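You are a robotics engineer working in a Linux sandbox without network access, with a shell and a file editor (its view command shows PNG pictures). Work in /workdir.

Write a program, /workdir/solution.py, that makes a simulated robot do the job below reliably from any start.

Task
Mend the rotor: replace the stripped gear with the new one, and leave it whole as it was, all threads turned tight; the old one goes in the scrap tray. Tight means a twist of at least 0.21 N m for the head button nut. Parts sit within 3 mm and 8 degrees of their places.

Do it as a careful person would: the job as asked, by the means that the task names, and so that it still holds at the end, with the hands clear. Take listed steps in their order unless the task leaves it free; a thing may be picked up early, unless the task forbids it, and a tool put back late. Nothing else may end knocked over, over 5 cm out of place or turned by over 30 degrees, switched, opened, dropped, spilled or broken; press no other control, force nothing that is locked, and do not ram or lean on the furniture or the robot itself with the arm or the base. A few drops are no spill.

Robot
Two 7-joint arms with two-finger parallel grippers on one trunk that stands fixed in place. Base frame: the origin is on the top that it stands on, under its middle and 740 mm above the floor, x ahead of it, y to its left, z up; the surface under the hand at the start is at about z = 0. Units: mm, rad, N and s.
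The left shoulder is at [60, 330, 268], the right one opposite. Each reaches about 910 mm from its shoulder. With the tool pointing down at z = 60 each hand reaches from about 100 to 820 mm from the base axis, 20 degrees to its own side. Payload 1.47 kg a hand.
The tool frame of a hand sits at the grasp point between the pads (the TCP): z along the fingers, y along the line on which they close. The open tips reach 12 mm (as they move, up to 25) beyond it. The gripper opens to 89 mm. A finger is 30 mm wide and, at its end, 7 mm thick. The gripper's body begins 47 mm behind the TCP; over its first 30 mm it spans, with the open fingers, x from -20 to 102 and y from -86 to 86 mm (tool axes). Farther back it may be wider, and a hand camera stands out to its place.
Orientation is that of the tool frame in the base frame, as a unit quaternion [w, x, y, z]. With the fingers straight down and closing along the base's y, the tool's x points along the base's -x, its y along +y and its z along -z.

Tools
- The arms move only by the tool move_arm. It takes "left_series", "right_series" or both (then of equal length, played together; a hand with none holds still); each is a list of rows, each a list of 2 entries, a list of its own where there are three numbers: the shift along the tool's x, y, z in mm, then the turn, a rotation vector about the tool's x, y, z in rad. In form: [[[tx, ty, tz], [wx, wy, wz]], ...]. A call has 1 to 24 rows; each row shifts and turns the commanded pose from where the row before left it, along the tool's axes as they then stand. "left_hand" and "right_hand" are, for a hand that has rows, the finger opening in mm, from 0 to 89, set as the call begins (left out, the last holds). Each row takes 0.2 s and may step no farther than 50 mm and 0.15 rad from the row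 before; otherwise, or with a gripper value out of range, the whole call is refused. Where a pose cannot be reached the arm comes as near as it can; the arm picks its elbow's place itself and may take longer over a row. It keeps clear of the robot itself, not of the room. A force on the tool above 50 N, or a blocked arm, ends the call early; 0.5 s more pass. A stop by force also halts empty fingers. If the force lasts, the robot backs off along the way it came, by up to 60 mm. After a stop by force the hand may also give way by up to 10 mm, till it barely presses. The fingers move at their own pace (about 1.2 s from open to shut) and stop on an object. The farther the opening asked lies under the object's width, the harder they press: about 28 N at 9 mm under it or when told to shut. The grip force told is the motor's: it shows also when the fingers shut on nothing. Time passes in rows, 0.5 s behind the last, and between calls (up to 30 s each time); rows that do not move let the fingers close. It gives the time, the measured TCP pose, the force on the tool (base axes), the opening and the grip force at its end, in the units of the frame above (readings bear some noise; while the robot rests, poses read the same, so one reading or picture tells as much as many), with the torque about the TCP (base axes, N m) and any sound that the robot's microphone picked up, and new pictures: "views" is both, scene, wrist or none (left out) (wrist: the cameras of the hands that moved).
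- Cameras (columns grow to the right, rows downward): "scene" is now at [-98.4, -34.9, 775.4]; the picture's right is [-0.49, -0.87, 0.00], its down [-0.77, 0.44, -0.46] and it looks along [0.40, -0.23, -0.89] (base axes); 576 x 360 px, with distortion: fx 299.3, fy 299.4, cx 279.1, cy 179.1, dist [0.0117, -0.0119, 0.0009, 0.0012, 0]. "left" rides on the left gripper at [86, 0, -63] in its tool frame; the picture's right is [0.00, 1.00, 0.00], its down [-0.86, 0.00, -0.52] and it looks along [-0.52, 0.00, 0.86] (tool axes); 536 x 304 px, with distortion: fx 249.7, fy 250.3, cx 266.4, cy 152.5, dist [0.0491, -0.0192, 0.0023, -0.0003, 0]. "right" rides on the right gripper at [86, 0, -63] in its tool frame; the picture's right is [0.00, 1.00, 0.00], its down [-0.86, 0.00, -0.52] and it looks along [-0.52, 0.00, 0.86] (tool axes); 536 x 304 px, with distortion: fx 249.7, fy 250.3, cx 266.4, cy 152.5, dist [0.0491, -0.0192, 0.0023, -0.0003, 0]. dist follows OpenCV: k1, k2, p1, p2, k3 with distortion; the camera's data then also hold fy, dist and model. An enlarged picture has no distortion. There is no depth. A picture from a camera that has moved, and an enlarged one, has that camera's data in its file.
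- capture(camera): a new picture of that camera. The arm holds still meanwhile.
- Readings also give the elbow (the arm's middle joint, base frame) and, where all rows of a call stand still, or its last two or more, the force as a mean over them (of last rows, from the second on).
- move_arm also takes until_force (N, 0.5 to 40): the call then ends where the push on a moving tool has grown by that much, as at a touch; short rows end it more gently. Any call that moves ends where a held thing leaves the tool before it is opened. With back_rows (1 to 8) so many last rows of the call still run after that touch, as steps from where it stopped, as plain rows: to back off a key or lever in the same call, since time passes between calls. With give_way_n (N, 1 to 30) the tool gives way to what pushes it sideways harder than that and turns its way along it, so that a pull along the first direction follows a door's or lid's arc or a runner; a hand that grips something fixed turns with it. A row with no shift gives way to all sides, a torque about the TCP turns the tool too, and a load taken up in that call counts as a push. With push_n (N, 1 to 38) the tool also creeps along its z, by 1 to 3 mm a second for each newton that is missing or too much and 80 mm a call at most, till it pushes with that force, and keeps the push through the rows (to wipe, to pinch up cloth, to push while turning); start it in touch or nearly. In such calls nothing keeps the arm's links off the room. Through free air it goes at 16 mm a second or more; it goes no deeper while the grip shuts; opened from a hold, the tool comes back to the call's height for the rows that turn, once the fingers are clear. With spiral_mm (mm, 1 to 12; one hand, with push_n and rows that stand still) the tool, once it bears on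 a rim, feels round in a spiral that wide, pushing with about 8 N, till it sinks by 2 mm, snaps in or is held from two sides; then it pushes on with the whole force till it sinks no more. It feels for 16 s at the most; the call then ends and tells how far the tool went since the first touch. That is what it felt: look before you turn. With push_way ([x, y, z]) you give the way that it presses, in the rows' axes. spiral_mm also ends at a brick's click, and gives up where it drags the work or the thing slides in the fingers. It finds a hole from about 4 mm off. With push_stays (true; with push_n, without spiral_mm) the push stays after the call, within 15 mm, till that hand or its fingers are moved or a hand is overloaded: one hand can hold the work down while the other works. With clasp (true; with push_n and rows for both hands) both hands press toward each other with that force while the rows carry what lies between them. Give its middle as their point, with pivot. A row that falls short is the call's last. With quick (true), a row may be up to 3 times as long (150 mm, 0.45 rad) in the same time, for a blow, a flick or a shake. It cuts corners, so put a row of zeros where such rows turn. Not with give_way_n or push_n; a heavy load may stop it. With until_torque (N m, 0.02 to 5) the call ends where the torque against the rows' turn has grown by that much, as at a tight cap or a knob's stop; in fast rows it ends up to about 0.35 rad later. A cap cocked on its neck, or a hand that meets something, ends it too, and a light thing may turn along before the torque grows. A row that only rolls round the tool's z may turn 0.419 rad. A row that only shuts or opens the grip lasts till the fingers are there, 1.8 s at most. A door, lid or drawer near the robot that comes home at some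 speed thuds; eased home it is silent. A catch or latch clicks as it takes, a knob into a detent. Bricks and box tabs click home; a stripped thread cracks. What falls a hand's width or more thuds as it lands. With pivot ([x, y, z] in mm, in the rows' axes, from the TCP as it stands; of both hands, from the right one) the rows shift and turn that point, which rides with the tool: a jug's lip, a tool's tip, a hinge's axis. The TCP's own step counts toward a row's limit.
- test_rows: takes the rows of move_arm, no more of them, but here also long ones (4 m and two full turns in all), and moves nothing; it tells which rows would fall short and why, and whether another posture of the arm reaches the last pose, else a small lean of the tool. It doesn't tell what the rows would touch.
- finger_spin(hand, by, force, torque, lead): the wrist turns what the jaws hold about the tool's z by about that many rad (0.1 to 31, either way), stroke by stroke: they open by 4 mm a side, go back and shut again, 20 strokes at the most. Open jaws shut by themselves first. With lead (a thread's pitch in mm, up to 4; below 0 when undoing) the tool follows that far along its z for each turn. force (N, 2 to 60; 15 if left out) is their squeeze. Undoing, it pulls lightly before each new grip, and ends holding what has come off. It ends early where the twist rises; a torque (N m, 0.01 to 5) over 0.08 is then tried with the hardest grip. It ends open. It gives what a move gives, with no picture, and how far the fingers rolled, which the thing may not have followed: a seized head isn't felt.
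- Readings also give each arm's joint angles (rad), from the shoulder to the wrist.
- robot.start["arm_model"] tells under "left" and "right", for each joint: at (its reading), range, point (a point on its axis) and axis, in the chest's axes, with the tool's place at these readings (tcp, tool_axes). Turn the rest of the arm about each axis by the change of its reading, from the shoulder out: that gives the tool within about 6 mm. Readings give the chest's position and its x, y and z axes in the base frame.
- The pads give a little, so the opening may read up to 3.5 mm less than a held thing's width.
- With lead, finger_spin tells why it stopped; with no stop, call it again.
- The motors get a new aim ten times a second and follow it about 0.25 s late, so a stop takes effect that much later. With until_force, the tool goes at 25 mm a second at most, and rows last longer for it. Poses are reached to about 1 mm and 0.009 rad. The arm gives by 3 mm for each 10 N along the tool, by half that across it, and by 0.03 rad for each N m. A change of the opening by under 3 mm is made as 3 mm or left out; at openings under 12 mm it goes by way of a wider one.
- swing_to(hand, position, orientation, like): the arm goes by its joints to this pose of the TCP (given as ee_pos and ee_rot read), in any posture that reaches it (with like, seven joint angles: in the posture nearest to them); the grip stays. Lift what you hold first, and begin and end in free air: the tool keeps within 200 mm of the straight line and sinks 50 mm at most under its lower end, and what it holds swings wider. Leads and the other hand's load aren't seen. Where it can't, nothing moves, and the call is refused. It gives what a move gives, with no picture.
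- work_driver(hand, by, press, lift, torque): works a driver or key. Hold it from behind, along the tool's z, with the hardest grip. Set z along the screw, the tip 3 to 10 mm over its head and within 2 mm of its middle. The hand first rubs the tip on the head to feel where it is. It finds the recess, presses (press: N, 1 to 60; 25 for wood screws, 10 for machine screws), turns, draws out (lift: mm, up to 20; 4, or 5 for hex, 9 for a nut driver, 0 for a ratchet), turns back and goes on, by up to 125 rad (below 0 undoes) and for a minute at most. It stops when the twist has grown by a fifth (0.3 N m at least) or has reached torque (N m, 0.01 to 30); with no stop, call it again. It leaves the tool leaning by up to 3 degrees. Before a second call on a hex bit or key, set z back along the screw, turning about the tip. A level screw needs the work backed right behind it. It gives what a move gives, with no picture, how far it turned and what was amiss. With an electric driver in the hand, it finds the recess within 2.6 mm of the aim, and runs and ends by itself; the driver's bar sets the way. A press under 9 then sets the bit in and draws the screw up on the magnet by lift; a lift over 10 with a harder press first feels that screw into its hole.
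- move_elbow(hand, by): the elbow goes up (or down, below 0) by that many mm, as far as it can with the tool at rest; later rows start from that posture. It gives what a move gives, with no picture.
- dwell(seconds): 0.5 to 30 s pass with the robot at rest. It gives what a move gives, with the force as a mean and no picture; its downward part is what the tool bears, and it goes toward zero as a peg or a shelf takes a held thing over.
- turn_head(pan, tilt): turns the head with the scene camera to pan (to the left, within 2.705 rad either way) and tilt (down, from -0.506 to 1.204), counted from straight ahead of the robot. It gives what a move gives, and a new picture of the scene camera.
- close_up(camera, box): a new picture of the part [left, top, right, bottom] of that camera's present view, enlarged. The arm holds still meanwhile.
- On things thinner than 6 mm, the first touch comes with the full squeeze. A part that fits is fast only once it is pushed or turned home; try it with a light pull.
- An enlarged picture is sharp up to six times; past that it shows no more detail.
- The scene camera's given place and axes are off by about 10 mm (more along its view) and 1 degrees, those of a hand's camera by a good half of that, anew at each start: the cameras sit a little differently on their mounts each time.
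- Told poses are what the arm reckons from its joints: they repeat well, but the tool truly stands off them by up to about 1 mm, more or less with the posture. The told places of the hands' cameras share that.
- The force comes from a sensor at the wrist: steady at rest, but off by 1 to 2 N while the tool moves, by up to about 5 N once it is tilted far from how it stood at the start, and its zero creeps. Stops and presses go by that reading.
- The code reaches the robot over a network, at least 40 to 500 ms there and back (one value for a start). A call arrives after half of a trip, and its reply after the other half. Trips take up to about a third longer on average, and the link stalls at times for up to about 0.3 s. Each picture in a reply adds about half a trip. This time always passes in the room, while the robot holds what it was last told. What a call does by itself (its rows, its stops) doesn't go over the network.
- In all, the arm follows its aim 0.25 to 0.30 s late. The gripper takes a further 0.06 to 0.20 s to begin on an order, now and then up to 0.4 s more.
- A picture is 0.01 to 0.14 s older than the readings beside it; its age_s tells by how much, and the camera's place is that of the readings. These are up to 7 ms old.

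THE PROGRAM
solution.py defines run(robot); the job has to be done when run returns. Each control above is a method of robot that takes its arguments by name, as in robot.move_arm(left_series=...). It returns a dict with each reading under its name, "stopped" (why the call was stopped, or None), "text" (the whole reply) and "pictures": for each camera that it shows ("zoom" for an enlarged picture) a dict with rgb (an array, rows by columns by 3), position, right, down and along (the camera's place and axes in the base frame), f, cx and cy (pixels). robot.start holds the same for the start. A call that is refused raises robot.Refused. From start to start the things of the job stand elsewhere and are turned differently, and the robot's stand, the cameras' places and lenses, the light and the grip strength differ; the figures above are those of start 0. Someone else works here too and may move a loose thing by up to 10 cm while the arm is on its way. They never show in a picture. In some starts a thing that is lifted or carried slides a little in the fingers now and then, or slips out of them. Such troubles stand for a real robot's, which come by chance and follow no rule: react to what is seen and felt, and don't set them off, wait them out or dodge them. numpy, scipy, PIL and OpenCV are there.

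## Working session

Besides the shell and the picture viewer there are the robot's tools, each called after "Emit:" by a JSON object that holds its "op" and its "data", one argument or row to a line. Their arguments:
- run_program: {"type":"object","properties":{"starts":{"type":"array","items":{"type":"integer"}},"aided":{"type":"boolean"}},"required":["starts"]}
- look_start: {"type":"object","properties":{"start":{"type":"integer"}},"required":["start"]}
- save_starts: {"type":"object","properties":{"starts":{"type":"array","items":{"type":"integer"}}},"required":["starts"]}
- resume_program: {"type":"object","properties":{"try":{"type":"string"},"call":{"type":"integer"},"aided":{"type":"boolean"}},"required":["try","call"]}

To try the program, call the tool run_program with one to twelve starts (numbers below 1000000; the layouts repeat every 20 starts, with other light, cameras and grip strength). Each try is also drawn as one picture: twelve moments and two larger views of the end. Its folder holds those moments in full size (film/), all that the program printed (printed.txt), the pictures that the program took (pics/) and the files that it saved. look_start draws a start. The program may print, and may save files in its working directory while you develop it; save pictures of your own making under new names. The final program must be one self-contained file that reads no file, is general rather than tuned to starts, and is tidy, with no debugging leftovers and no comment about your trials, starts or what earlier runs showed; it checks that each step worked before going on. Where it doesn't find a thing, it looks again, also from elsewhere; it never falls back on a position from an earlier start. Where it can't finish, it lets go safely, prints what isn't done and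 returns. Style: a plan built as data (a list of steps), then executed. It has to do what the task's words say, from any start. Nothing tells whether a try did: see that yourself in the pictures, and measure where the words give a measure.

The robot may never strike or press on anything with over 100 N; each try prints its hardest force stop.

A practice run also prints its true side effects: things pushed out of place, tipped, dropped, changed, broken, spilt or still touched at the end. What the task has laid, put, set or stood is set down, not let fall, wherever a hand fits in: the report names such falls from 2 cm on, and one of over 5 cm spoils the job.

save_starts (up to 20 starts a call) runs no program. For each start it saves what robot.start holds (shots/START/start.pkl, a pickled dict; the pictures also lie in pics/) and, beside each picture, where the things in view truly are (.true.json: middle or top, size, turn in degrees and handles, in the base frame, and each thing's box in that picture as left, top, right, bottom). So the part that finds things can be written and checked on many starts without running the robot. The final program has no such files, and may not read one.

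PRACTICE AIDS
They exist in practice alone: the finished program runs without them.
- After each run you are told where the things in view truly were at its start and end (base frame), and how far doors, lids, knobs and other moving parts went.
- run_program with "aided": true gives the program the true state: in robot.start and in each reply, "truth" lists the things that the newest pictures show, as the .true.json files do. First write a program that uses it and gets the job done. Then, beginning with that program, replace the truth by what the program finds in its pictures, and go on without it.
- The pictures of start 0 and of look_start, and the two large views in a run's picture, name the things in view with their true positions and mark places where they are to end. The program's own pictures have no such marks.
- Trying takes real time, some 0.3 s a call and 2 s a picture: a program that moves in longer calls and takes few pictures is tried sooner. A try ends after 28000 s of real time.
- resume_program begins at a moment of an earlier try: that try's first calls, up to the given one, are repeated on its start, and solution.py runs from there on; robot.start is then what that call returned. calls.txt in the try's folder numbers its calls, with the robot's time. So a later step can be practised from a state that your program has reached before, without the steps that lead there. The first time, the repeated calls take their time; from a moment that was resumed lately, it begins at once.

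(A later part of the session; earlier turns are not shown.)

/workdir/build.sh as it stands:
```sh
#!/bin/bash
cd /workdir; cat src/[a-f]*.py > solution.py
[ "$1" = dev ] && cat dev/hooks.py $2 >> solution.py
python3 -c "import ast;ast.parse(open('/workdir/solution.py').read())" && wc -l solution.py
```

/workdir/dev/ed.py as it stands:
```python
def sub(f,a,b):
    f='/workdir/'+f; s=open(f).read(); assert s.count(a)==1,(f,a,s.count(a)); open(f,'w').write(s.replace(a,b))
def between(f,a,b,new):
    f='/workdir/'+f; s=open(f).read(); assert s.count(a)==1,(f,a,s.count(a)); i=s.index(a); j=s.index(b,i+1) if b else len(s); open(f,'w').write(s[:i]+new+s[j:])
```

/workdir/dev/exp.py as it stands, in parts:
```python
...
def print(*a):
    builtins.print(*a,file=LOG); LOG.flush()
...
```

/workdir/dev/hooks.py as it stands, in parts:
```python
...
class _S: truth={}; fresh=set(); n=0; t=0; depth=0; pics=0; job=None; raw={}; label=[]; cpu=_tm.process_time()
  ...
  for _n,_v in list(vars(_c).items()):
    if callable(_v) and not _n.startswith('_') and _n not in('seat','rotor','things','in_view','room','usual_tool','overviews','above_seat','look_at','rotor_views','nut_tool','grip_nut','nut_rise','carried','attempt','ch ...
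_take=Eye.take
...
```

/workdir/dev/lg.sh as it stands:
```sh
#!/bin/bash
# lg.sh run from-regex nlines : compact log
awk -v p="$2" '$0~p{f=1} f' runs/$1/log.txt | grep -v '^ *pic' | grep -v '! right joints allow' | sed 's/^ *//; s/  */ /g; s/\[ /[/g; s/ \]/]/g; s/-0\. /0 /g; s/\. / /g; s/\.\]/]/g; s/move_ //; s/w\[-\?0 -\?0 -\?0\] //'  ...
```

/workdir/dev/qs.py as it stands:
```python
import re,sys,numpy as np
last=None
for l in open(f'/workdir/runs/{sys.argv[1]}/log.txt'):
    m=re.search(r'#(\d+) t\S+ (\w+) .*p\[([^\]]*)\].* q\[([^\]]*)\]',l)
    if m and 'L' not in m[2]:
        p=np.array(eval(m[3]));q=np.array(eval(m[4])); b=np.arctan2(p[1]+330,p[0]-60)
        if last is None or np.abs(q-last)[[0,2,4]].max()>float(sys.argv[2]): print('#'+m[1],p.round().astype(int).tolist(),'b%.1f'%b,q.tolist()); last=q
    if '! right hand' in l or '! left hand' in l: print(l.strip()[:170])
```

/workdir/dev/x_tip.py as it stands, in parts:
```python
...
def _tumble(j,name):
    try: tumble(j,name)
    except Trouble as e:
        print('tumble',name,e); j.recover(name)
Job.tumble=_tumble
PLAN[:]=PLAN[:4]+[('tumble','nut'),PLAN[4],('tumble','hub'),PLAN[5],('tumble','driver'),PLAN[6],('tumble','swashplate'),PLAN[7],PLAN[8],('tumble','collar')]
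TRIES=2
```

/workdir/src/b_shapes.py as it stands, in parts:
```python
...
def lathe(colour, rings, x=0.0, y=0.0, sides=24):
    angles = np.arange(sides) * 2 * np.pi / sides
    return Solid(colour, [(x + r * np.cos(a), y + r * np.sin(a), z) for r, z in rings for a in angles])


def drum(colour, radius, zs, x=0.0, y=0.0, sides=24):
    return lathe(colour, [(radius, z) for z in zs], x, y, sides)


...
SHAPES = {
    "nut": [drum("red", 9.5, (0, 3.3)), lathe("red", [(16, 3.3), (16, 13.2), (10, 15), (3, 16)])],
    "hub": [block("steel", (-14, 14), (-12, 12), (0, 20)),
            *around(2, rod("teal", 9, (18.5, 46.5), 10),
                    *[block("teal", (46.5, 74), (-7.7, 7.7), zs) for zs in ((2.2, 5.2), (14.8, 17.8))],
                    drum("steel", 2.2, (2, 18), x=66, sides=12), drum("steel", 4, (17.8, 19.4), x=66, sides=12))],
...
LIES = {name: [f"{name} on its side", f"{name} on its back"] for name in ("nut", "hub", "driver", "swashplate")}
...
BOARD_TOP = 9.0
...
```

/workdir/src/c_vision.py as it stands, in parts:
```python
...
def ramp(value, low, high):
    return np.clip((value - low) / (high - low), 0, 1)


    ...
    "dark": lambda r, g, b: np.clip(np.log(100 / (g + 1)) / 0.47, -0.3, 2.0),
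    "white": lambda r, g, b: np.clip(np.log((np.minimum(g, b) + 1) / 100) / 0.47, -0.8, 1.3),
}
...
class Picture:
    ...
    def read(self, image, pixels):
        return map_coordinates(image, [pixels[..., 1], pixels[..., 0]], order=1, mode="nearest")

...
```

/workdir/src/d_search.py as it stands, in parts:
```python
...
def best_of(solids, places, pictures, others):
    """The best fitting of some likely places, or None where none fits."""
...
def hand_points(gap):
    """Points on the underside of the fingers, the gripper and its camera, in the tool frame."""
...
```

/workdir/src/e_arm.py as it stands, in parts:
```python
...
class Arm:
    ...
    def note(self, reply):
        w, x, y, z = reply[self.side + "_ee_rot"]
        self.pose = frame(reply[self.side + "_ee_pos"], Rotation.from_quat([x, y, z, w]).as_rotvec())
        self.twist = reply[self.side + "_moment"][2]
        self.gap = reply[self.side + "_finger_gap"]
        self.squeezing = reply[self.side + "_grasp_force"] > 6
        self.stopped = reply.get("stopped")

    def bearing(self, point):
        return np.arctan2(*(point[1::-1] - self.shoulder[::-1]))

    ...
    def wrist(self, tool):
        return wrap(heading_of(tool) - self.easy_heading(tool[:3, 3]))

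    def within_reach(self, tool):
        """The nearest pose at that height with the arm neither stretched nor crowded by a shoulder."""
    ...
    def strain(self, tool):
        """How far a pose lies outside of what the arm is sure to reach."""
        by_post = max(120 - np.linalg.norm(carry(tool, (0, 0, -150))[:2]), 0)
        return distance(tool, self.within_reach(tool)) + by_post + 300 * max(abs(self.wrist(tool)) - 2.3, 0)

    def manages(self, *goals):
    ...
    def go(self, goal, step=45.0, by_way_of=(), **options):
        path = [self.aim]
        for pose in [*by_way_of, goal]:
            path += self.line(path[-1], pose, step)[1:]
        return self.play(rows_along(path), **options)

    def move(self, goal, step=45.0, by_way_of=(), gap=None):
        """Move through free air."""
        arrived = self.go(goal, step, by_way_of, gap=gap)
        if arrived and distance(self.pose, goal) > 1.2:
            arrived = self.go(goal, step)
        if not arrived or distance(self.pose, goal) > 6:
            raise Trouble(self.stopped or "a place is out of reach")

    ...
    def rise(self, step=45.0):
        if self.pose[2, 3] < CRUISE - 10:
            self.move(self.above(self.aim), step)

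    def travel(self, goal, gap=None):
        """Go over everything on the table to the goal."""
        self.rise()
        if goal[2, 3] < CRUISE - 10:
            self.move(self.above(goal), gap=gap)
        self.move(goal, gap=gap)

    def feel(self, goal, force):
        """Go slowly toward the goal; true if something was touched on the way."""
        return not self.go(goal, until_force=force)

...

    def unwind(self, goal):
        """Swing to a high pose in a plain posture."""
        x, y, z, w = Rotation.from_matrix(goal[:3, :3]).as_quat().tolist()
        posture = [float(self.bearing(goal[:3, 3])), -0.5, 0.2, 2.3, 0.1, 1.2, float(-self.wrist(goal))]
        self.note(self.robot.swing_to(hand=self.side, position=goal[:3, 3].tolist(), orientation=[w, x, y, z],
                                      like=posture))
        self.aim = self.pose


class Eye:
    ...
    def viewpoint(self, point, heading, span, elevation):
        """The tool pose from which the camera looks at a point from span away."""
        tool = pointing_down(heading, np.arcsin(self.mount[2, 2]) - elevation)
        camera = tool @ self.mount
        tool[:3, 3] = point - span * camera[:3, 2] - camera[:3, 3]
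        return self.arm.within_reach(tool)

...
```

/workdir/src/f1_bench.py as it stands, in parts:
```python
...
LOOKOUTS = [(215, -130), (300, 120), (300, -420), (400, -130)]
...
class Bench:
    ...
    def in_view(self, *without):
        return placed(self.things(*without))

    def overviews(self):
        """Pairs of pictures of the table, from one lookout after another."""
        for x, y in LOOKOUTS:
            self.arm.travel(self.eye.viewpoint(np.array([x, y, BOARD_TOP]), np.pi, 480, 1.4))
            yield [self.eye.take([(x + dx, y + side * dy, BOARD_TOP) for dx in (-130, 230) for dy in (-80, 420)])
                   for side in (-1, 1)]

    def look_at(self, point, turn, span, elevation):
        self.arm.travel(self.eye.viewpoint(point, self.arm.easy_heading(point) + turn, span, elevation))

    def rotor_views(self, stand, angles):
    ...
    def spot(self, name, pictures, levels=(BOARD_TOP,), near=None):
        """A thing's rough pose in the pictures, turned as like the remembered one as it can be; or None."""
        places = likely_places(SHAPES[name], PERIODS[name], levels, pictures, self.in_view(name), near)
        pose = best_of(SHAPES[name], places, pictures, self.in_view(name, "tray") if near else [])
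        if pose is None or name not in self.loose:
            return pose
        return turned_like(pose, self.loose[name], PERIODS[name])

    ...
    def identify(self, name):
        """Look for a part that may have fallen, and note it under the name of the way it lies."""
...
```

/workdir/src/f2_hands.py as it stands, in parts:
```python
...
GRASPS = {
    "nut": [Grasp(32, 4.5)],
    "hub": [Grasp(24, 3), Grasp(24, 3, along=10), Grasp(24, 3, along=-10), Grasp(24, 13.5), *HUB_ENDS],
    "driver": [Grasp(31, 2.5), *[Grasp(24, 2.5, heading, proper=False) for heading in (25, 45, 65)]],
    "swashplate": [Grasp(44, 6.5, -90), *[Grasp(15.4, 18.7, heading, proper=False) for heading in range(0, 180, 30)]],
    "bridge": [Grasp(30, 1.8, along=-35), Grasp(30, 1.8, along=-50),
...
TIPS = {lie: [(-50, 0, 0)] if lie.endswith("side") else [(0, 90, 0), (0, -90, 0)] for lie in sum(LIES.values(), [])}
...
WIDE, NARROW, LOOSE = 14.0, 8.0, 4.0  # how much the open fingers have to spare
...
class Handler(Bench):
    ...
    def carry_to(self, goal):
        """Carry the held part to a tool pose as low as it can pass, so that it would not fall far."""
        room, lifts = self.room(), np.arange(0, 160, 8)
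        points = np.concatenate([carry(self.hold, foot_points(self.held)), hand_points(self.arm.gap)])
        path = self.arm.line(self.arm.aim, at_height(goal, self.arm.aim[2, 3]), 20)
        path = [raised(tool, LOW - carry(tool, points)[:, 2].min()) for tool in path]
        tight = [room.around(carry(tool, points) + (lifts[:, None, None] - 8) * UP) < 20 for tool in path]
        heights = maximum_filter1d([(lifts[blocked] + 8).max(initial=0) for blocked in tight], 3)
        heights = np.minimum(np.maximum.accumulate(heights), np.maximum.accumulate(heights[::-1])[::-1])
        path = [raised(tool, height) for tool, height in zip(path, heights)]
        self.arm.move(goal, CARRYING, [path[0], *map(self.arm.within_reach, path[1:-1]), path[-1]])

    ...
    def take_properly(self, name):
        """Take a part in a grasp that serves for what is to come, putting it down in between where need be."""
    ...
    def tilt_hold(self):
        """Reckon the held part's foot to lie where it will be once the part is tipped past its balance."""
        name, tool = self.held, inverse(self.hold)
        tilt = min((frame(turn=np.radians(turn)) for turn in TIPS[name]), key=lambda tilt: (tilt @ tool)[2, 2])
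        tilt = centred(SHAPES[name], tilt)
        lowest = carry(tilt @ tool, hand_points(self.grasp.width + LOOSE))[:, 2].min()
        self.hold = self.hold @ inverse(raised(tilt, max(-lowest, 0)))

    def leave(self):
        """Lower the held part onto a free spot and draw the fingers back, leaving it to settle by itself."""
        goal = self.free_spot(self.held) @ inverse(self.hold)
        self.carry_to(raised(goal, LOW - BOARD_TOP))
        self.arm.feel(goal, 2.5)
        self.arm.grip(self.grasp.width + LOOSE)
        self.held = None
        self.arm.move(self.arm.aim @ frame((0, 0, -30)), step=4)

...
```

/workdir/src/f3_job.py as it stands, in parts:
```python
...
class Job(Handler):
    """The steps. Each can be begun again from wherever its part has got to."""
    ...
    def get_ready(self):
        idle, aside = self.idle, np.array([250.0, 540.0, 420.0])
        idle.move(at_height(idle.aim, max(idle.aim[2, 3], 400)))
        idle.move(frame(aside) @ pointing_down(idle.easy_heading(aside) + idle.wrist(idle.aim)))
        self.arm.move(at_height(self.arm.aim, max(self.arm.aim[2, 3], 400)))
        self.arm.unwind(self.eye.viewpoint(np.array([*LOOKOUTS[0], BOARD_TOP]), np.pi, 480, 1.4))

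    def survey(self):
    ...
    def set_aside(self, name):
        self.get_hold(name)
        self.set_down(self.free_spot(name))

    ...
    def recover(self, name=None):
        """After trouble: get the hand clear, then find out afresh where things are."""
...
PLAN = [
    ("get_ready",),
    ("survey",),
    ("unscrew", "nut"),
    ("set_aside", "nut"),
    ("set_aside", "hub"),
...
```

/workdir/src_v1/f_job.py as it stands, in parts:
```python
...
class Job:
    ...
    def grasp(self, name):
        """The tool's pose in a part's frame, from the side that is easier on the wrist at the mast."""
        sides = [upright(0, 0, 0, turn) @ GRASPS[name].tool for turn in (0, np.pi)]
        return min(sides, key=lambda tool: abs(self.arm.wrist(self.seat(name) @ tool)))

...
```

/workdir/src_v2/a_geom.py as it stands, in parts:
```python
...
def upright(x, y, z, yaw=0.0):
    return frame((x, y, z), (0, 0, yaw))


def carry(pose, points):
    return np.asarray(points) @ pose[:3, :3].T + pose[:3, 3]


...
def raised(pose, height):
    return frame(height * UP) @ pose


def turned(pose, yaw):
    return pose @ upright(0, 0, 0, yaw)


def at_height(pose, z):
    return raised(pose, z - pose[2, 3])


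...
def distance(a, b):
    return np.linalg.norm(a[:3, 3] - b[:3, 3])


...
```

View /tmp/m.png

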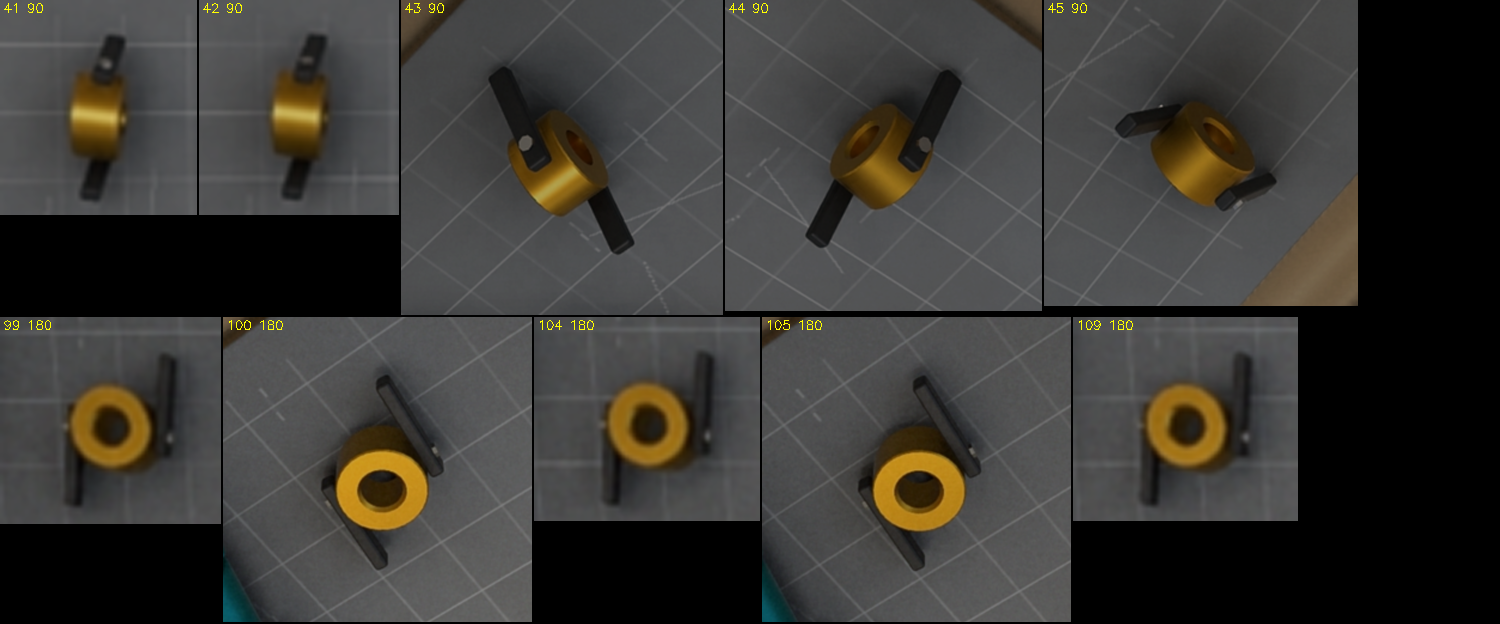

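```bash
cd /workdir; python3 - <<'E'
exec(open('dev/ed.py').read())
f='src/b_shapes.py'
sub(f,"""    "nut": [drum("red", 9.5, (0, 3.3)), lathe("red", [(16, 3.3), (16, 13.2), (10, 15), (3, 16)])],""",
"""    "nut": [drum("red", 9.5, (0.1, 3.3)), lathe("red", [(16, 3.3), (16, 13.2), (10, 15), (3, 16)]),
            drum("black", 2.7, (0, 0.1), sides=12)],""")
f='src/c_vision.py'
sub(f,"""    "white": lambda""","""    "black": lambda r, g, b: 1 - ramp(r, 25, 70),
    "white": lambda""")
f='src/f1_bench.py'
sub(f,"""        pose = best_of(SHAPES[name], places, pictures, self.in_view(name, "tray") if near else [])""",
"""        if name.endswith("side"):
            places += [(score, turned(pose, np.pi)) for score, pose in places]
        pose = best_of(SHAPES[name], places, pictures, self.in_view(name, "tray") if near else [])""")
f='src/e_arm.py'
sub(f,"""        self.stopped = reply.get("stopped")
""","""        self.elbow, self.joints = np.array(reply[self.side + "_elbow"]), np.array(reply[self.side + "_joint angles"])
        self.stopped = reply.get("stopped")
""")
sub(f,"""        return distance(tool, self.within_reach(tool)) + by_post + 300 * max(abs(self.wrist(tool)) - 2.3, 0)
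""","""        outward = (upright(0, 0, 0, -self.bearing(tool[:3, 3])) @ tool)[0, 2]  # would straighten the wrist
        return (distance(tool, self.within_reach(tool)) + by_post
                + 300 * (max(abs(self.wrist(tool)) - 2.3, 0) + max(outward - 0.5, 0)))
""")
sub(f,'''    def travel(self, goal, gap=None):
        """Go over everything on the table to the goal."""
        self.rise()
''','''    def lift_elbow(self):
        """Bring the elbow over the arm's line, from where long moves do not wind up the shoulder."""
        if abs(np.sin(self.bearing(self.elbow) - self.bearing(carry(self.pose, (0, 0, -250))))
               * np.linalg.norm(self.elbow[:2] - self.shoulder)) > 40:
            self.note(self.robot.move_elbow(hand=self.side, by=200))

    def wound_up(self):
        return np.abs(self.joints[[2, 4]]).max() > 1.7

    def travel(self, goal, gap=None):
        """Go over everything on the table to the goal."""
        self.rise()
        self.lift_elbow()
''')
between(f,'''    def unwind(self, goal):''','''        x, y, z, w =''','''    def unwind(self, goal):
        """Rise, and swing to a high pose in a plain posture."""
        self.go(self.within_reach(at_height(self.aim, max(self.aim[2, 3], 400))))
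''')
f='src/f2_hands.py'
sub(f,"""        room, lifts = self.room(), np.arange(0, 160, 8)
""","""        self.arm.lift_elbow()
        room, lifts = self.room(), np.arange(0, 160, 8)
""")
sub(f,"hand_points(self.grasp.width + LOOSE))[:, 2].min()","hand_points(self.grasp.width))[:, 2].min()")
sub(f,"        self.arm.feel(goal, 2.5)\n","        self.arm.feel(raised(goal, -5), 3)\n")
f='src/f3_job.py'
sub(f,"""        self.arm.move(at_height(self.arm.aim, max(self.arm.aim[2, 3], 400)))
        self.arm.unwind(self.eye.viewpoint(np.array([*LOOKOUTS[0], BOARD_TOP]), np.pi, 480, 1.4))
""","""        self.arm.unwind(self.lookout(*LOOKOUTS[0]))
""")
f='src/f1_bench.py'
sub(f,'''    def overviews(self):
        """Pairs of pictures of the table, from one lookout after another."""
        for x, y in LOOKOUTS:
            self.arm.travel(self.eye.viewpoint(np.array([x, y, BOARD_TOP]), np.pi, 480, 1.4))
''','''    def lookout(self, x, y):
        return self.eye.viewpoint(np.array([x, y, BOARD_TOP]), np.pi, 480, 1.4)

    def keep_posture(self):
        if self.arm.wound_up():
            self.arm.rise()
            self.arm.unwind(self.lookout(*LOOKOUTS[0]))

    def overviews(self):
        """Pairs of pictures of the table, from one lookout after another."""
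        for x, y in LOOKOUTS:
            self.keep_posture()
            self.arm.travel(self.lookout(x, y))
''')
sub(f,'''    def look_at(self, point, turn, span, elevation):
''','''    def look_at(self, point, turn, span, elevation):
        self.keep_posture()
''')
f='dev/hooks.py'
sub(f,"'close_views')","'close_views','lookout','keep_posture')")
E
cat > dev/x_hub.py <<'E'

# ---- dev experiment: roll the hub over and over
def _lie(j,name): return next(k for k in [name,*LIES.get(name,[])] if k in j.loose)
def _roll(j,name):
    out=[]
    for k in range(9):
        lie=_lie(j,name); old=GRASPS[name]; before=_S.raw[name]['tilt']
        if lie==name: GRASPS[name]=GRASPS['hub on its back']; TIPS[name]=TIPS['hub on its back']
        try: j.take_properly(lie); j.tilt_hold(); j.leave()
        finally: GRASPS[name]=old; TIPS.pop(name,None)
        j.identify(name); print(lie,before,'->',_lie(j,name),_S.raw[name]['tilt'])
Job.roll=_roll
PLAN[:]=PLAN[:5]+[('roll','hub')]
TRIES=2
E
./build.sh dev dev/x_hub.py
```

```text
1713 solution.py
```

Emit:
{"op": "run_program", "data": {
  "starts": [0,3],
  "aided": true
}}

```text
start 0: the program ran to its end; ended at 767 s after 435 calls; force stops 0; side effects: none; picture: runs/024_start0/film.png
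truly, at the start (base frame, mm): mast stand middle [282.0, -247.0, 88.0], turned -72.0 degrees; tail drive gear middle [282.0, -247.0, 39.0], turned -72.0 degrees; new gear middle [198.0, -52.0, 20.0], turned -43.0 degrees; bearing bridge middle [294.0, -243.0, 96.0], turned -72.0 degrees; swashplate middle [294.0, -244.0, 105.0], turned -72.0 degrees; swash driver middle [282.0, -247.0, 124.0], turned -72.0 degrees; rotor hub middle [282.0, -247.0, 145.0], turned -72.0 degrees; head button nut middle [282.0, -247.0, 163.0], turned -72.0 degrees; stripped gear middle [282.0, -247.0, 54.0], turned -72.0 degrees; scrap top [317.0, -430.0, 13.0], turned -90.0 degrees; rotor leaflet middle [553.0, -145.0, 133.0], turned -93.0 degrees; scrap tray middle [317.0, -430.0, 22.0], turned -90.0 degrees; grey kit board middle [287.0, -169.0, 11.0], turned -90.0 degrees
truly, at the end (base frame, mm): mast stand middle [282.0, -247.0, 88.0], turned -72.0 degrees; tail drive gear middle [282.0, -247.0, 39.0], turned -72.0 degrees; new gear middle [198.0, -52.0, 20.0], turned -43.0 degrees; bearing bridge middle [294.0, -243.0, 96.0], turned -72.0 degrees; swashplate middle [294.0, -243.0, 105.0], turned -72.0 degrees; swash driver middle [282.0, -247.0, 124.0], turned -72.0 degrees; rotor hub middle [330.0, -50.0, 21.0], turned -156.0 degrees; head button nut middle [378.0, 165.0, 17.0], turned -2.0 degrees; stripped gear middle [282.0, -247.0, 54.0], turned -72.0 degrees; scrap top [317.0, -429.0, 13.0], turned -90.0 degrees; grey kit board middle [287.0, -169.0, 11.0], turned -90.0 degrees; rotor leaflet middle [553.0, -145.0, 133.0], turned -93.0 degrees
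hub 0 -> hub on its side 90
hub on its side 90 -> hub 0
hub 0 -> hub on its side 90
hub on its side 90 -> hub 0
hub 0 -> hub on its side 90
hub on its side 90 -> hub 0
hub 0 -> hub on its side 90
hub on its side 90 -> hub 0
hub 0 -> hub on its side 90
The rotor is mended.
t 767.0 calls 435 pics 93

start 3: the program ran to its end; ended at 1276 s after 761 calls; force stops 0; side effects: none; picture: runs/024_start3/film.png
truly, at the start (base frame, mm): mast stand middle [268.0, -181.0, 88.0], turned -75.0 degrees; tail drive gear middle [268.0, -181.0, 39.0], turned -75.0 degrees; new gear middle [154.0, 25.0, 20.0], turned 33.0 degrees; bearing bridge middle [280.0, -177.0, 96.0], turned -75.0 degrees; swashplate middle [279.0, -178.0, 105.0], turned -75.0 degrees; swash driver middle [268.0, -181.0, 124.0], turned -75.0 degrees; rotor hub middle [268.0, -181.0, 145.0], turned -75.0 degrees; head button nut middle [268.0, -181.0, 163.0], turned -75.0 degrees; stripped gear middle [268.0, -181.0, 54.0], turned -75.0 degrees; scrap top [320.0, -400.0, 13.0], turned -90.0 degrees; rotor leaflet middle [555.0, -123.0, 133.0], turned -91.0 degrees; grey kit board middle [290.0, -140.0, 11.0], turned -90.0 degrees; scrap tray middle [320.0, -400.0, 22.0], turned -90.0 degrees
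truly, at the end (base frame, mm): mast stand middle [268.0, -181.0, 88.0], turned -75.0 degrees; tail drive gear middle [268.0, -181.0, 39.0], turned -75.0 degrees; new gear middle [154.0, 25.0, 20.0], turned 33.0 degrees; bearing bridge middle [280.0, -178.0, 96.0], turned -75.0 degrees; swashplate middle [279.0, -178.0, 105.0], turned -75.0 degrees; swash driver middle [268.0, -181.0, 124.0], turned -75.0 degrees; rotor hub middle [330.0, 85.0, 21.0], turned -164.0 degrees; head button nut middle [377.0, 170.0, 17.0], turned -32.0 degrees; stripped gear middle [268.0, -181.0, 54.0], turned -75.0 degrees; scrap top [320.0, -400.0, 13.0], turned -90.0 degrees; grey kit board middle [290.0, -140.0, 11.0], turned -90.0 degrees; rotor leaflet middle [555.0, -123.0, 133.0], turned -91.0 degrees
hub 0 -> hub 0
hub 0 -> hub on its side 90
hub on its side 90 -> hub 0
hub 0 -> hub on its side 90
hub on its side 90 -> hub 0
hub 0 -> hub on its side 90
hub on its side 90 -> hub 0
hub 0 -> hub on its side 90
roll hub: stopped in row 4 (right hand): the held thing left the tool; the commanded pose is now the measured one
hub 0 -> hub on its side 90
hub on its side 90 -> hub 0
hub 0 -> hub on its side 90
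hub on its side 90 -> hub 0
hub 0 -> hub on its side 90
hub on its side 90 -> hub 0
hub 0 -> hub on its side 90
hub on its side 90 -> hub 0
hub 0 -> hub on its side 90
The rotor is mended.
t 1276.2 calls 761 pics 178
```

```bash
cd /workdir; grep -B16 -A2 -m1 "left the tool" runs/024_start3/log.txt | grep -v "pic\|fit " | sed 's/^ *//; s/  */ /g' | cut -c1-200; for r in 024_start0 024_start3; do echo $r; grep -c "move_ n1 d\[0. 0. 0.\] w\[0. 0. 0.\] {'hand'" runs/$r/log.txt; grep -c swing runs/$r/log.txt; python3 dev/qs.py $r 1.2 | head -14; done; grep -B1 -A1 "'by'" runs/024_start0/log.txt | sed 's/^ *//; s/  */ /g' | cut -c1-200 | head -16; grep "support\|< identify" runs/024_start3/log.txt | sed 's/^ *//; s/  */ /g' | cut -c1-60 | head -15
```

```text
< still_there True [330.4 83.8 9. 22.1 0. ] true [331.0, 84.0, 21.0] -158.0 tilt 90
#401 t690.5 move_ n1 d[0. 0. 0.] w[0. 0. 0.] {'right_hand': 9.0} p[330.4,83.4,45.6] F[-0.1,0.7,-0.8] Mz0.03 gap20.0/28.0 q[0.9,0.4,0.1,2.1,-0.1,0.6,0.7] 
#402 t691.5 move_ n2 d[ 0. 0. -20.] w[-0. 0. 0.] p[330.5,83.5,65.6] F[0.2,0.7,-2.1] Mz0.02 gap20.0/28.2 q[0.9,0.3,0.1,2.1,-0.1,0.7,0.6] 
~ hub [ 331. 84. 29. -158.] tilt 90
< get_hold held hub on its side [330.7 83.6 29. 22.1 0. ] true [331.0, 84.0, 41.0] -158.0 tilt 90
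< take_properly held hub on its side [330.7 83.6 29. 22.1 0. ] true [331.0, 84.0, 41.0] -158.0 tilt 90
> tilt_hold
< tilt_hold held hub on its side [326.2 94.5 31.1 22.1 50. ] true [331.0, 84.0, 41.0] -158.0 tilt 90
> leave
> free_spot hub on its side
#403 t691.5 test_rows cpu1.4
< free_spot [402. 56. 9. 90. 0.] held hub on its side [326.2 94.5 31.1 22.1 50. ] true [331.0, 84.0, 41.0] -158.0 tilt 90
> carry_to [383.2 55.8 83.2 89.9 130. ]
#404 t694.5 move_ n17 d[ 8.1 44.5 3.8] w[-0.87 0.48 -1.04] p[339.3,78.4,92.7] F[-0.2,0.8,-0.9] Mz0.01 gap8.5/0.1 q[0.9,0.3,0.1,2.1,-0.2,0.9,0.6] STOP stopped in row 4 (right hand): the held thing left
~ hub [ 318. 125. 9. -164.] tilt 0; nut [376. 170. 9. -32.] tilt 0
RAISED Trouble('stopped in row 4 (right hand): the held thing left the tool; the commanded pose is now the measured one')
024_start0
0
1
#4 [377, -502, 399] b-0.5 [-1.1, -0.4, 0.4, 1.9, 0.2, 1.6, 2.5]
#5 [239, -130, 392] b0.8 [1.0, -0.9, 0.1, 2.3, -0.3, 1.5, 1.1]
! right hand out of reach, approached as far as the arm can: row 1
! right hand out of reach, approached as far as the arm can: row 1
! right hand out of reach, approached as far as the arm can: row 1
! right hand out of reach, approached as far as the arm can: row 1
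! right hand out of reach, approached as far as the arm can: row 1
! right hand out of reach, approached as far as the arm can: row 1
! right hand out of reach, approached as far as the arm can: row 1
#155 [366, -119, 40] b0.6 [0.6, 0.1, 0.4, 2.7, -1.7, 0.8, 1.1]
! right hand out of reach, approached as far as the arm can: row 1
#160 [238, -130, 392] b0.8 [0.9, -0.9, 0.1, 2.3, -0.2, 1.5, 1.0]
! right hand out of reach, approached as far as the arm can: row 1
! right hand out of reach, approached as far as the arm can: row 1
024_start3
0
1
#4 [367, -531, 411] b-0.6 [-1.0, -0.4, 0.3, 1.8, 0.1, 1.6, 2.4]
#5 [239, -131, 391] b0.8 [1.0, -0.9, 0.1, 2.3, -0.3, 1.5, 1.1]
! right hand out of reach, approached as far as the arm can: row 1
! right hand out of reach, approached as far as the arm can: row 1
! right hand out of reach, approached as far as the arm can: row 1
! right hand out of reach, approached as far as the arm can: row 1
! right hand out of reach, approached as far as the arm can: row 1
#116 [310, 55, 79] b1.0 [0.3, 0.3, 0.3, 2.4, 1.3, 0.9, -1.0]
#126 [240, -130, 393] b0.8 [1.1, -0.9, 0.0, 2.3, -0.3, 1.5, 1.1]
! right hand out of reach, approached as far as the arm can: row 1
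#154 [311, 55, 80] b1.0 [0.2, 0.3, 0.4, 2.4, 1.3, 0.9, -0.9]
#163 [240, -131, 392] b0.8 [0.7, -0.9, 0.2, 2.4, -0.1, 1.4, 0.9]
! right hand out of reach, approached as far as the arm can: row 1
! right hand out of reach, approached as far as the arm can: row 1
pic 3
#11 t18.9 move_ n1 d[0 0 0] w[0 0 0] {'hand': 'right','by': 200} p[306.6,-299.5,262.5] F[0.1,-0.2,-0.1] Mz0.01 gap88.8/0.0 q[0.4,-0.8,-0.2,2.6,-0.2,1.4,1.5] 
! right hand out of reach, approached as far as the arm can: row 1
--
pic 4
#14 t22.8 move_ n1 d[0 0 0] w[0 0 0] {'hand': 'right','by': 200} p[385.8,-270.2,237.1] F[-0.3,-0.7,0.2] Mz-0.03 gap88.8/0.0 q[0.8,-0.3,-0.6,2.2,-0.0,1.5,0.4] 
! right hand out of reach, approached as far as the arm can: row 1
--
pic 5
#17 t27.1 move_ n1 d[0 0 0] w[0 0 0] {'hand': 'right','by': 200} p[290.9,-250.5,269.7] F[-0.1,-0.1,0.3] Mz0.02 gap88.8/0.0 q[0.6,-1.2,-0.2,2.8,-0.2,1.2,0.0] 
! right hand out of reach, approached as far as the arm can: row 1
--
> over_mast nut [ 0. 0. 29.4 -22.3 180. ]
#20 t38.9 move_ n1 d[0 0 0] w[0 0 0] {'hand': 'right','by': 200} p[274.2,-204.8,262.6] F[-0.1,-0.2,0.3] Mz0.0 gap88.8/0.1 q[0.8,-0.8,-0.2,2.6,-0.2,1.4,-1.1] cpu7.1 
! right hand out of reach, approached as far as the arm can: row 1
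--
support ['hub'] 31371 [319.2 98.6 9. 38.7 0. ]
support ['hub on its side'] 26100 [319.1 98.6 9. 38.7 0. ]
support ['hub on its side'] 26014 [ 319.1 98.6 9. -141.3 0. 
support ['hub on its back'] 30975 [319.2 98.7 9. 38.7 0. ]
< identify hub [319.2 98.6 9. 38.7 0. ] err [-0.8 -0.4 0. ] 
support ['hub'] 20031 [330.6 83.5 9. 24. 0. ]
support ['hub on its side'] 23402 [330.7 83.6 9. 24. 0. ]
support ['hub on its side'] 23229 [ 330.6 83.6 9. -156. 0. ]
support ['hub on its back'] 20088 [330.7 83.6 9. 24. 0. ]
< identify hub on its side [330.7 83.6 9. 24. 0. ] true [331
support ['hub'] 21919 [393.1 56.2 9. 90.4 0. ]
support ['hub on its side'] 18450 [393.1 56. 9. -89.6 0. ]
support ['hub on its side'] 18256 [393.1 56. 9. 90.4 0. ]
support ['hub on its back'] 21732 [393.1 56.2 9. 90.4 0. ]
< identify hub [393.1 56.2 9. 90.4 0. ] err [ 0.1 -0.8 0. ] 
```

```bash
cd /workdir; python3 - <<'E'
exec(open('dev/ed.py').read())
sub('dev/x_tip.py',"PLAN[:]=PLAN[:4]+[('tumble','nut'),PLAN[4],('tumble','hub'),PLAN[5],('tumble','driver'),PLAN[6],('tumble','swashplate'),PLAN[7],PLAN[8],('tumble','collar')]\nTRIES=2",
"PLAN[:]=PLAN[:6]+[('tumble','driver'),PLAN[6],('tumble','swashplate'),PLAN[7],PLAN[8],('tumble','collar'),('tumble','nut')]+PLAN[9:]\nTRIES=3")
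sub('dev/x_tip.py',"print('tumble',name,e); j.recover(name)","print('tumble',name,e); j.recover(name)\n        if j.held: j.set_aside(j.held)")
E
./build.sh dev dev/x_tip.py
```

```text
1723 solution.py
```

Emit:
{"op": "run_program", "data": {
  "starts": [1,4],
  "aided": true
}}

```text
start 1: the program ran to its end; ended at 672 s after 398 calls; force stops 0; side effects: none; picture: runs/025_start1/film.png
truly, at the start (base frame, mm): mast stand middle [301.0, -149.0, 88.0], turned -146.0 degrees; tail drive gear middle [301.0, -149.0, 39.0], turned -146.0 degrees; new gear middle [131.0, 58.0, 18.0], turned 106.0 degrees; bearing bridge middle [308.0, -159.0, 96.0], turned -146.0 degrees; swashplate middle [308.0, -159.0, 105.0], turned -146.0 degrees; swash driver middle [301.0, -149.0, 124.0], turned -146.0 degrees; rotor hub middle [301.0, -149.0, 145.0], turned -146.0 degrees; head button nut middle [301.0, -149.0, 163.0], turned -146.0 degrees; stripped gear middle [301.0, -149.0, 54.0], turned -146.0 degrees; rotor leaflet middle [548.0, -120.0, 133.0], turned -92.0 degrees; grey kit board middle [286.0, -141.0, 11.0], turned -90.0 degrees; scrap tray middle [314.0, -401.0, 22.0], turned -90.0 degrees
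truly, at the end (base frame, mm): mast stand middle [301.0, -149.0, 88.0], turned -146.0 degrees; tail drive gear middle [301.0, -149.0, 39.0], turned -146.0 degrees; new gear middle [131.0, 58.0, 18.0], turned 106.0 degrees; bearing bridge middle [308.0, -160.0, 96.0], turned -146.0 degrees; swashplate middle [303.0, -275.0, 21.0], turned 119.0 degrees; swash driver middle [305.0, 23.0, 16.0], turned 136.0 degrees; rotor hub middle [384.0, 68.0, 19.0], turned -105.0 degrees; head button nut middle [372.0, 169.0, 17.0], turned -105.0 degrees; stripped gear middle [301.0, -149.0, 54.0], turned -146.0 degrees; scrap top [314.0, -402.0, 13.0], turned -90.0 degrees; scrap tray middle [314.0, -402.0, 22.0], turned -90.0 degrees; grey kit board middle [285.0, -141.0, 11.0], turned -90.0 degrees; rotor leaflet middle [548.0, -120.0, 133.0], turned -92.0 degrees
driver 1: driver on its side 90
driver 2: driver on its back 180
driver end: driver 0
swashplate 1: swashplate on its back 180
tumble swashplate a place is out of reach
tumble swashplate: a place is out of reach
tumble swashplate: a place is out of reach
tumble swashplate: a place is out of reach
Not done: tumble swashplate; set_aside bridge; set_aside collar; tumble collar; tumble nut; scrap old gear; mount new gear; mount collar; mount bridge; mount swashplate; mount driver; mount hub; start_thread nut; screw_down nut; tighten nut; inspect.
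t 672.3 calls 398 pics 70

start 4: the program ran to its end; ended at 1495 s after 863 calls; force stops 0; side effects: none; picture: runs/025_start4/film.png
truly, at the start (base frame, mm): mast stand middle [270.0, -135.0, 88.0], turned -94.0 degrees; tail drive gear middle [270.0, -135.0, 39.0], turned -94.0 degrees; new gear middle [168.0, 109.0, 20.0], turned -160.0 degrees; bearing bridge middle [282.0, -135.0, 96.0], turned -94.0 degrees; swashplate middle [282.0, -135.0, 105.0], turned -94.0 degrees; swash driver middle [270.0, -135.0, 124.0], turned -94.0 degrees; rotor hub middle [270.0, -135.0, 145.0], turned -94.0 degrees; head button nut middle [270.0, -135.0, 163.0], turned -94.0 degrees; stripped gear middle [270.0, -135.0, 54.0], turned -94.0 degrees; scrap top [320.0, -350.0, 13.0], turned -90.0 degrees; rotor leaflet middle [556.0, -68.0, 133.0], turned -88.0 degrees; grey kit board middle [290.0, -90.0, 11.0], turned -90.0 degrees; scrap tray middle [320.0, -350.0, 22.0], turned -90.0 degrees
truly, at the end (base frame, mm): mast stand middle [270.0, -135.0, 88.0], turned -94.0 degrees; tail drive gear middle [270.0, -135.0, 39.0], turned -89.0 degrees; new gear middle [271.0, -134.0, 54.0], turned 146.0 degrees; bearing bridge middle [283.0, -135.0, 96.0], turned -94.0 degrees; swashplate middle [282.0, -135.0, 105.0], turned -94.0 degrees; swash driver middle [270.0, -135.0, 124.0], turned 86.0 degrees; rotor hub middle [270.0, -135.0, 145.0], turned -94.0 degrees; head button nut middle [270.0, -135.0, 163.0], turned -10.0 degrees; stripped gear middle [321.0, -350.0, 24.0], turned -135.0 degrees; scrap top [320.0, -350.0, 13.0], turned -90.0 degrees; scrap tray middle [320.0, -350.0, 22.0], turned -90.0 degrees; grey kit board middle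 [290.0, -90.0, 11.0], turned -90.0 degrees; rotor leaflet middle [556.0, -68.0, 133.0], turned -88.0 degrees; field tray middle [95.0, 580.0, 15.0], turned 0.0 degrees
driver 1: driver on its side 90
driver 2: driver on its back 180
driver end: driver 0
tumble swashplate the swashplate is no longer where it was
tumble collar the collar is nowhere to be seen
nut 1: nut on its side 90
nut 2: nut on its back 180
nut end: nut 0
The nut is tight at 0.31 N m.
The rotor is mended.
t 1495.0 calls 863 pics 208
```

```bash
cd /workdir; grep -B7 -A1 -m2 "RAISED Trouble('a place" runs/025_start1/log.txt | grep -v "pic\|fit " | sed 's/^ *//; s/  */ /g' | cut -c1-230; grep "< best_grasp\|< free_spot" runs/025_start1/log.txt | tail -5 | cut -c1-150; echo; dev/lg.sh 025_start4 "> identify collar" 120 150 | grep -v "^#\|^!" | head -60
```

```text
#335 t607.1 move_ n24 d[-210.1 -217.9 -118. ] w[0.17 0.86 1.38] p[253.1,-213.9,189.1] F[-0.1,-0.2,-0.7] Mz0.03 gap44.0/27.3 q[0.3,-1.1,-0.1,3.0,0.2,1.1,-1.2] 
~ swashplate [ 267.8 -182.5 139. 151. ] tilt 131
#336 t610.2 move_ n19 d[-244.5 81.2 -32.4] w[-0.7 0.71 0.91] p[262.9,-321.6,94.5] F[0.1,0.0,-0.7] Mz0.03 gap44.0/27.8 q[0.1,-2.0,-1.7,3.2,-1.3,1.6,-0.8] 
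! right hand out of reach, approached as far as the arm can: row 9 (row 9: the arm would meet the robot's body; short by 10.0 mm and 0.035 rad)
~ swashplate [ 289.8 -295.8 47. 133. ] tilt 117
#337 t611.2 move_ n9 d[-112.8 44.5 -83.4] w[-0.53 0.46 0.54] p[262.8,-321.6,94.4] F[0.0,0.0,-0.7] Mz0.02 gap44.0/28.3 q[0.1,-2.0,-1.7,3.2,-1.3,1.6,-0.8] 
! right hand out of reach, approached as far as the arm can: row 1 (row 1: joint 2, 4 at its end (1 is at the shoulder); short by 17.0 mm and 0.105 rad)
RAISED Trouble('a place is out of reach')
RAISED Trouble('a place is out of reach')
RAISED Trouble('a place is out of reach')
  < free_spot [ 204. -442.    9. -165.    0.] held swashplate on its back [367.1  65.8  39.8  74.1  90. ] true [338.0, 81.0, 41.0] -137.0 tilt 179
  < free_spot [ 204. -442.    9. -165.    0.] held swashplate on its back [ 268.7 -313.6  203.9 -120.7   26.7] true [281.0, -304.0, 234.0] 133.0 tilt 
  < free_spot [ 204. -442.    9. -165.    0.] held swashplate on its back [ 268.8 -319.1  204.8 -122.1   26. ] true [281.0, -312.0, 234.0] 132.0 tilt 
  < free_spot [ 204. -442.    9. -165.    0.] held swashplate on its back [ 268.5 -321.1  204.2 -122.5   25.8] true [281.0, -313.0, 234.0] 132.0 tilt 
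   < free_spot [ 204. -442.    9. -165.    0.] held swashplate on its back [ 268.  -325.5  204.5 -123.4   25.1] true [280.0, -319.0, 234.0] 132.0 tilt

> identify collar
> spot collar
fit 1s/2p agree 0.38 d[0.2 0.2 -0.1] w[0 0 -0.3] -> [270.2 82.2 8.9 -0.3 0]
> spot collar on its side
fit 1s/2p agree 0.38 d[1.7 2.2 -0] w[0 0 1.6] -> [269.4 82.7 9 50.3 0]
fit 1s/2p agree 0.38 d[-1.7 -2.2 -0] w[0 0 1.6] -> [269.4 82.7 9 -129.7 0]
> spot collar
fit 1s/2p agree 0.40 d[0.8 -1.2 -0.1] w[0 0 -0.6] -> [270.8 80.8 8.9 -0.6 0]
> spot collar on its side
fit 1s/2p agree 0.39 d[-1.1 -0.4 -0] w[0 0 3.9] -> [270.9 83.6 9 3.9 0]
fit 1s/2p agree 0.39 d[1.1 0.4 -0] w[0 0 3.9] -> [270.9 83.6 9 -176.1 0]
> spot collar
> spot collar on its side
> spot collar
> spot collar on its side
fit 1s/2p agree 0.34 d[0.1 1.9 -0] w[0 0 1.6] -> [544.1 -117.8 9 89.3 0]
fit 1s/2p agree 0.34 d[-0.1 -1.9 -0] w[0 0 1.6] -> [544.1 -117.8 9 -90.7 0]
RAISED Trouble('the collar is nowhere to be seen')
> recover collar
> find_on_mast collar
fit 1s/2p agree 0.00 d[0 0 0] -> [270.4 -134.6 63.9 -93.7 0]
< find_on_mast False 
> identify collar
> spot collar
fit 1s/2p agree 0.41 d[0.2 -1.2 -0.1] w[0 0 0.2] -> [270.2 82.8 8.9 0.2 0]
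> spot collar on its side
fit 1s/2p agree 0.62 d[2.2 -1 0.1] w[0 0 3.6] -> [269.9 82.4 9.1 120.5 0]
fit 1s/2p agree 0.62 d[-2.2 1 0.1] w[0 0 3.6] -> [269.9 82.4 9.1 -59.5 0]
< spot [269.9 82.4 9.1 120.5 0] 
> spot collar [1 9 17 25 33 41 49] ([269.86 82.38 9.09],50)
fit 1s/3p agree 0.33 d[-0.4 -0.4 -1.3] w[0 0 0.5] -> [269.6 83.6 7.7 0.5 0]
fit 1s/3p agree 0.12 d[-0.4 1.5 -0.1] w[0 0 -0.1] -> [245.6 97.5 48.9 -0.1 0]
fit 1s/3p agree 0.11 d[1.9 0.9 -0.4] w[0 0 -0.7] -> [295.9 72.9 48.6 -0.7 0]
> spot collar on its side [1 9 17 25 33 41 49] ([269.86 82.38 9.09],50)
fit 1s/3p agree 0.55 d[-1.5 -0.3 6] w[0 0 20.7] -> [268.5 83.7 7 20.7 0]
fit 1s/3p agree 0.16 d[-3.4 -0.9 0] w[0 0 -6.9] -> [249.1 94.3 41 129.5 0]
fit 1s/3p agree 0.14 d[-3.6 2 0.1] w[0 0 5.8] -> [290.4 76 41.1 5.8 0]
fit 1s/3p agree 0.55 d[1.5 0.3 6] w[0 0 20.7] -> [268.5 83.7 7 -159.3 0]
fit 1s/3p agree 0.16 d[3.4 0.9 0] w[0 0 -6.9] -> [249.1 94.3 41 -50.5 0]
fit 1s/3p agree 0.14 d[3.6 -2 0.1] w[0 0 5.8] -> [290.4 76 41.1 -174.2 0]
< spot [268.5 83.7 7 20.7 0] 
> settled collar on its side [268.5 83.7 7 20.7 0]
fit 1s/3p agree 0.59 d[0.1 -1.5 -0.3] w[-4.5 0.4 5.3] -> [269.1 82.3 6.7 26 4.5]
fit 1s/3p agree 0.62 d[-0.4 -0.3 -0.3] w[-0.8 3.9 2.9] -> [268.9 81.8 6.5 28.6 6.9]
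fit 1s/3p agree 0.58 d[0.5 1.9 -0.5] w[0 0 -2.4] -> [268.4 83.8 8.5 26.3 0]
< settled [268.4 83.8 9 26.3 0] 
support ['collar on its side'] 7238 [268.4 83.8 9 26.3 0]
> settled collar on its side [268.5 83.7 7 -159.3 0]
fit 1s/3p agree 0.59 d[0 1.5 -0.3] w[4.5 -0.4 5.3] -> [269.1 82.3 6.7 -154 4.5]
fit 1s/3p agree 0.62 d[0.5 0.3 -0.2] w[0.8 -4.3 2.9] -> [268.9 81.8 6.5 -151.4 7.3]
fit 1s/3p agree 0.57 d[-0.5 -1.9 -0.5] w[0 0 -2.4] -> [268.4 83.8 8.5 -153.8 0]
< settled [268.4 83.8 9 -153.8 0] 
support ['collar on its side'] 7231 [268.4 83.8 9 -153.8 0]
< identify collar on its side [268.4 83.8 9 26.3 0] true [269.0, 84.0, 19.0] 30.0 tilt 90 T90
> look_round
> spot bridge
fit 6s/2p agree 0.89 d[1.3 0.4 -1.1] w[0 0 2.8] -> [378 -131.3 7.9 -105.1 0]
fit 6s/2p agree 0.82 d[0.6 0.2 -1.2] w[0 0 -1.5] -> [378 -131.3 7.8 74.9 0]
fit 6s/2p agree 0.48 d[-9.9 -1.4 -1.3] w[0 0 -1.4] -> [381 -120 7.7 75 0]
< spot [378 -131.3 7.9 -105.1 0] 
```

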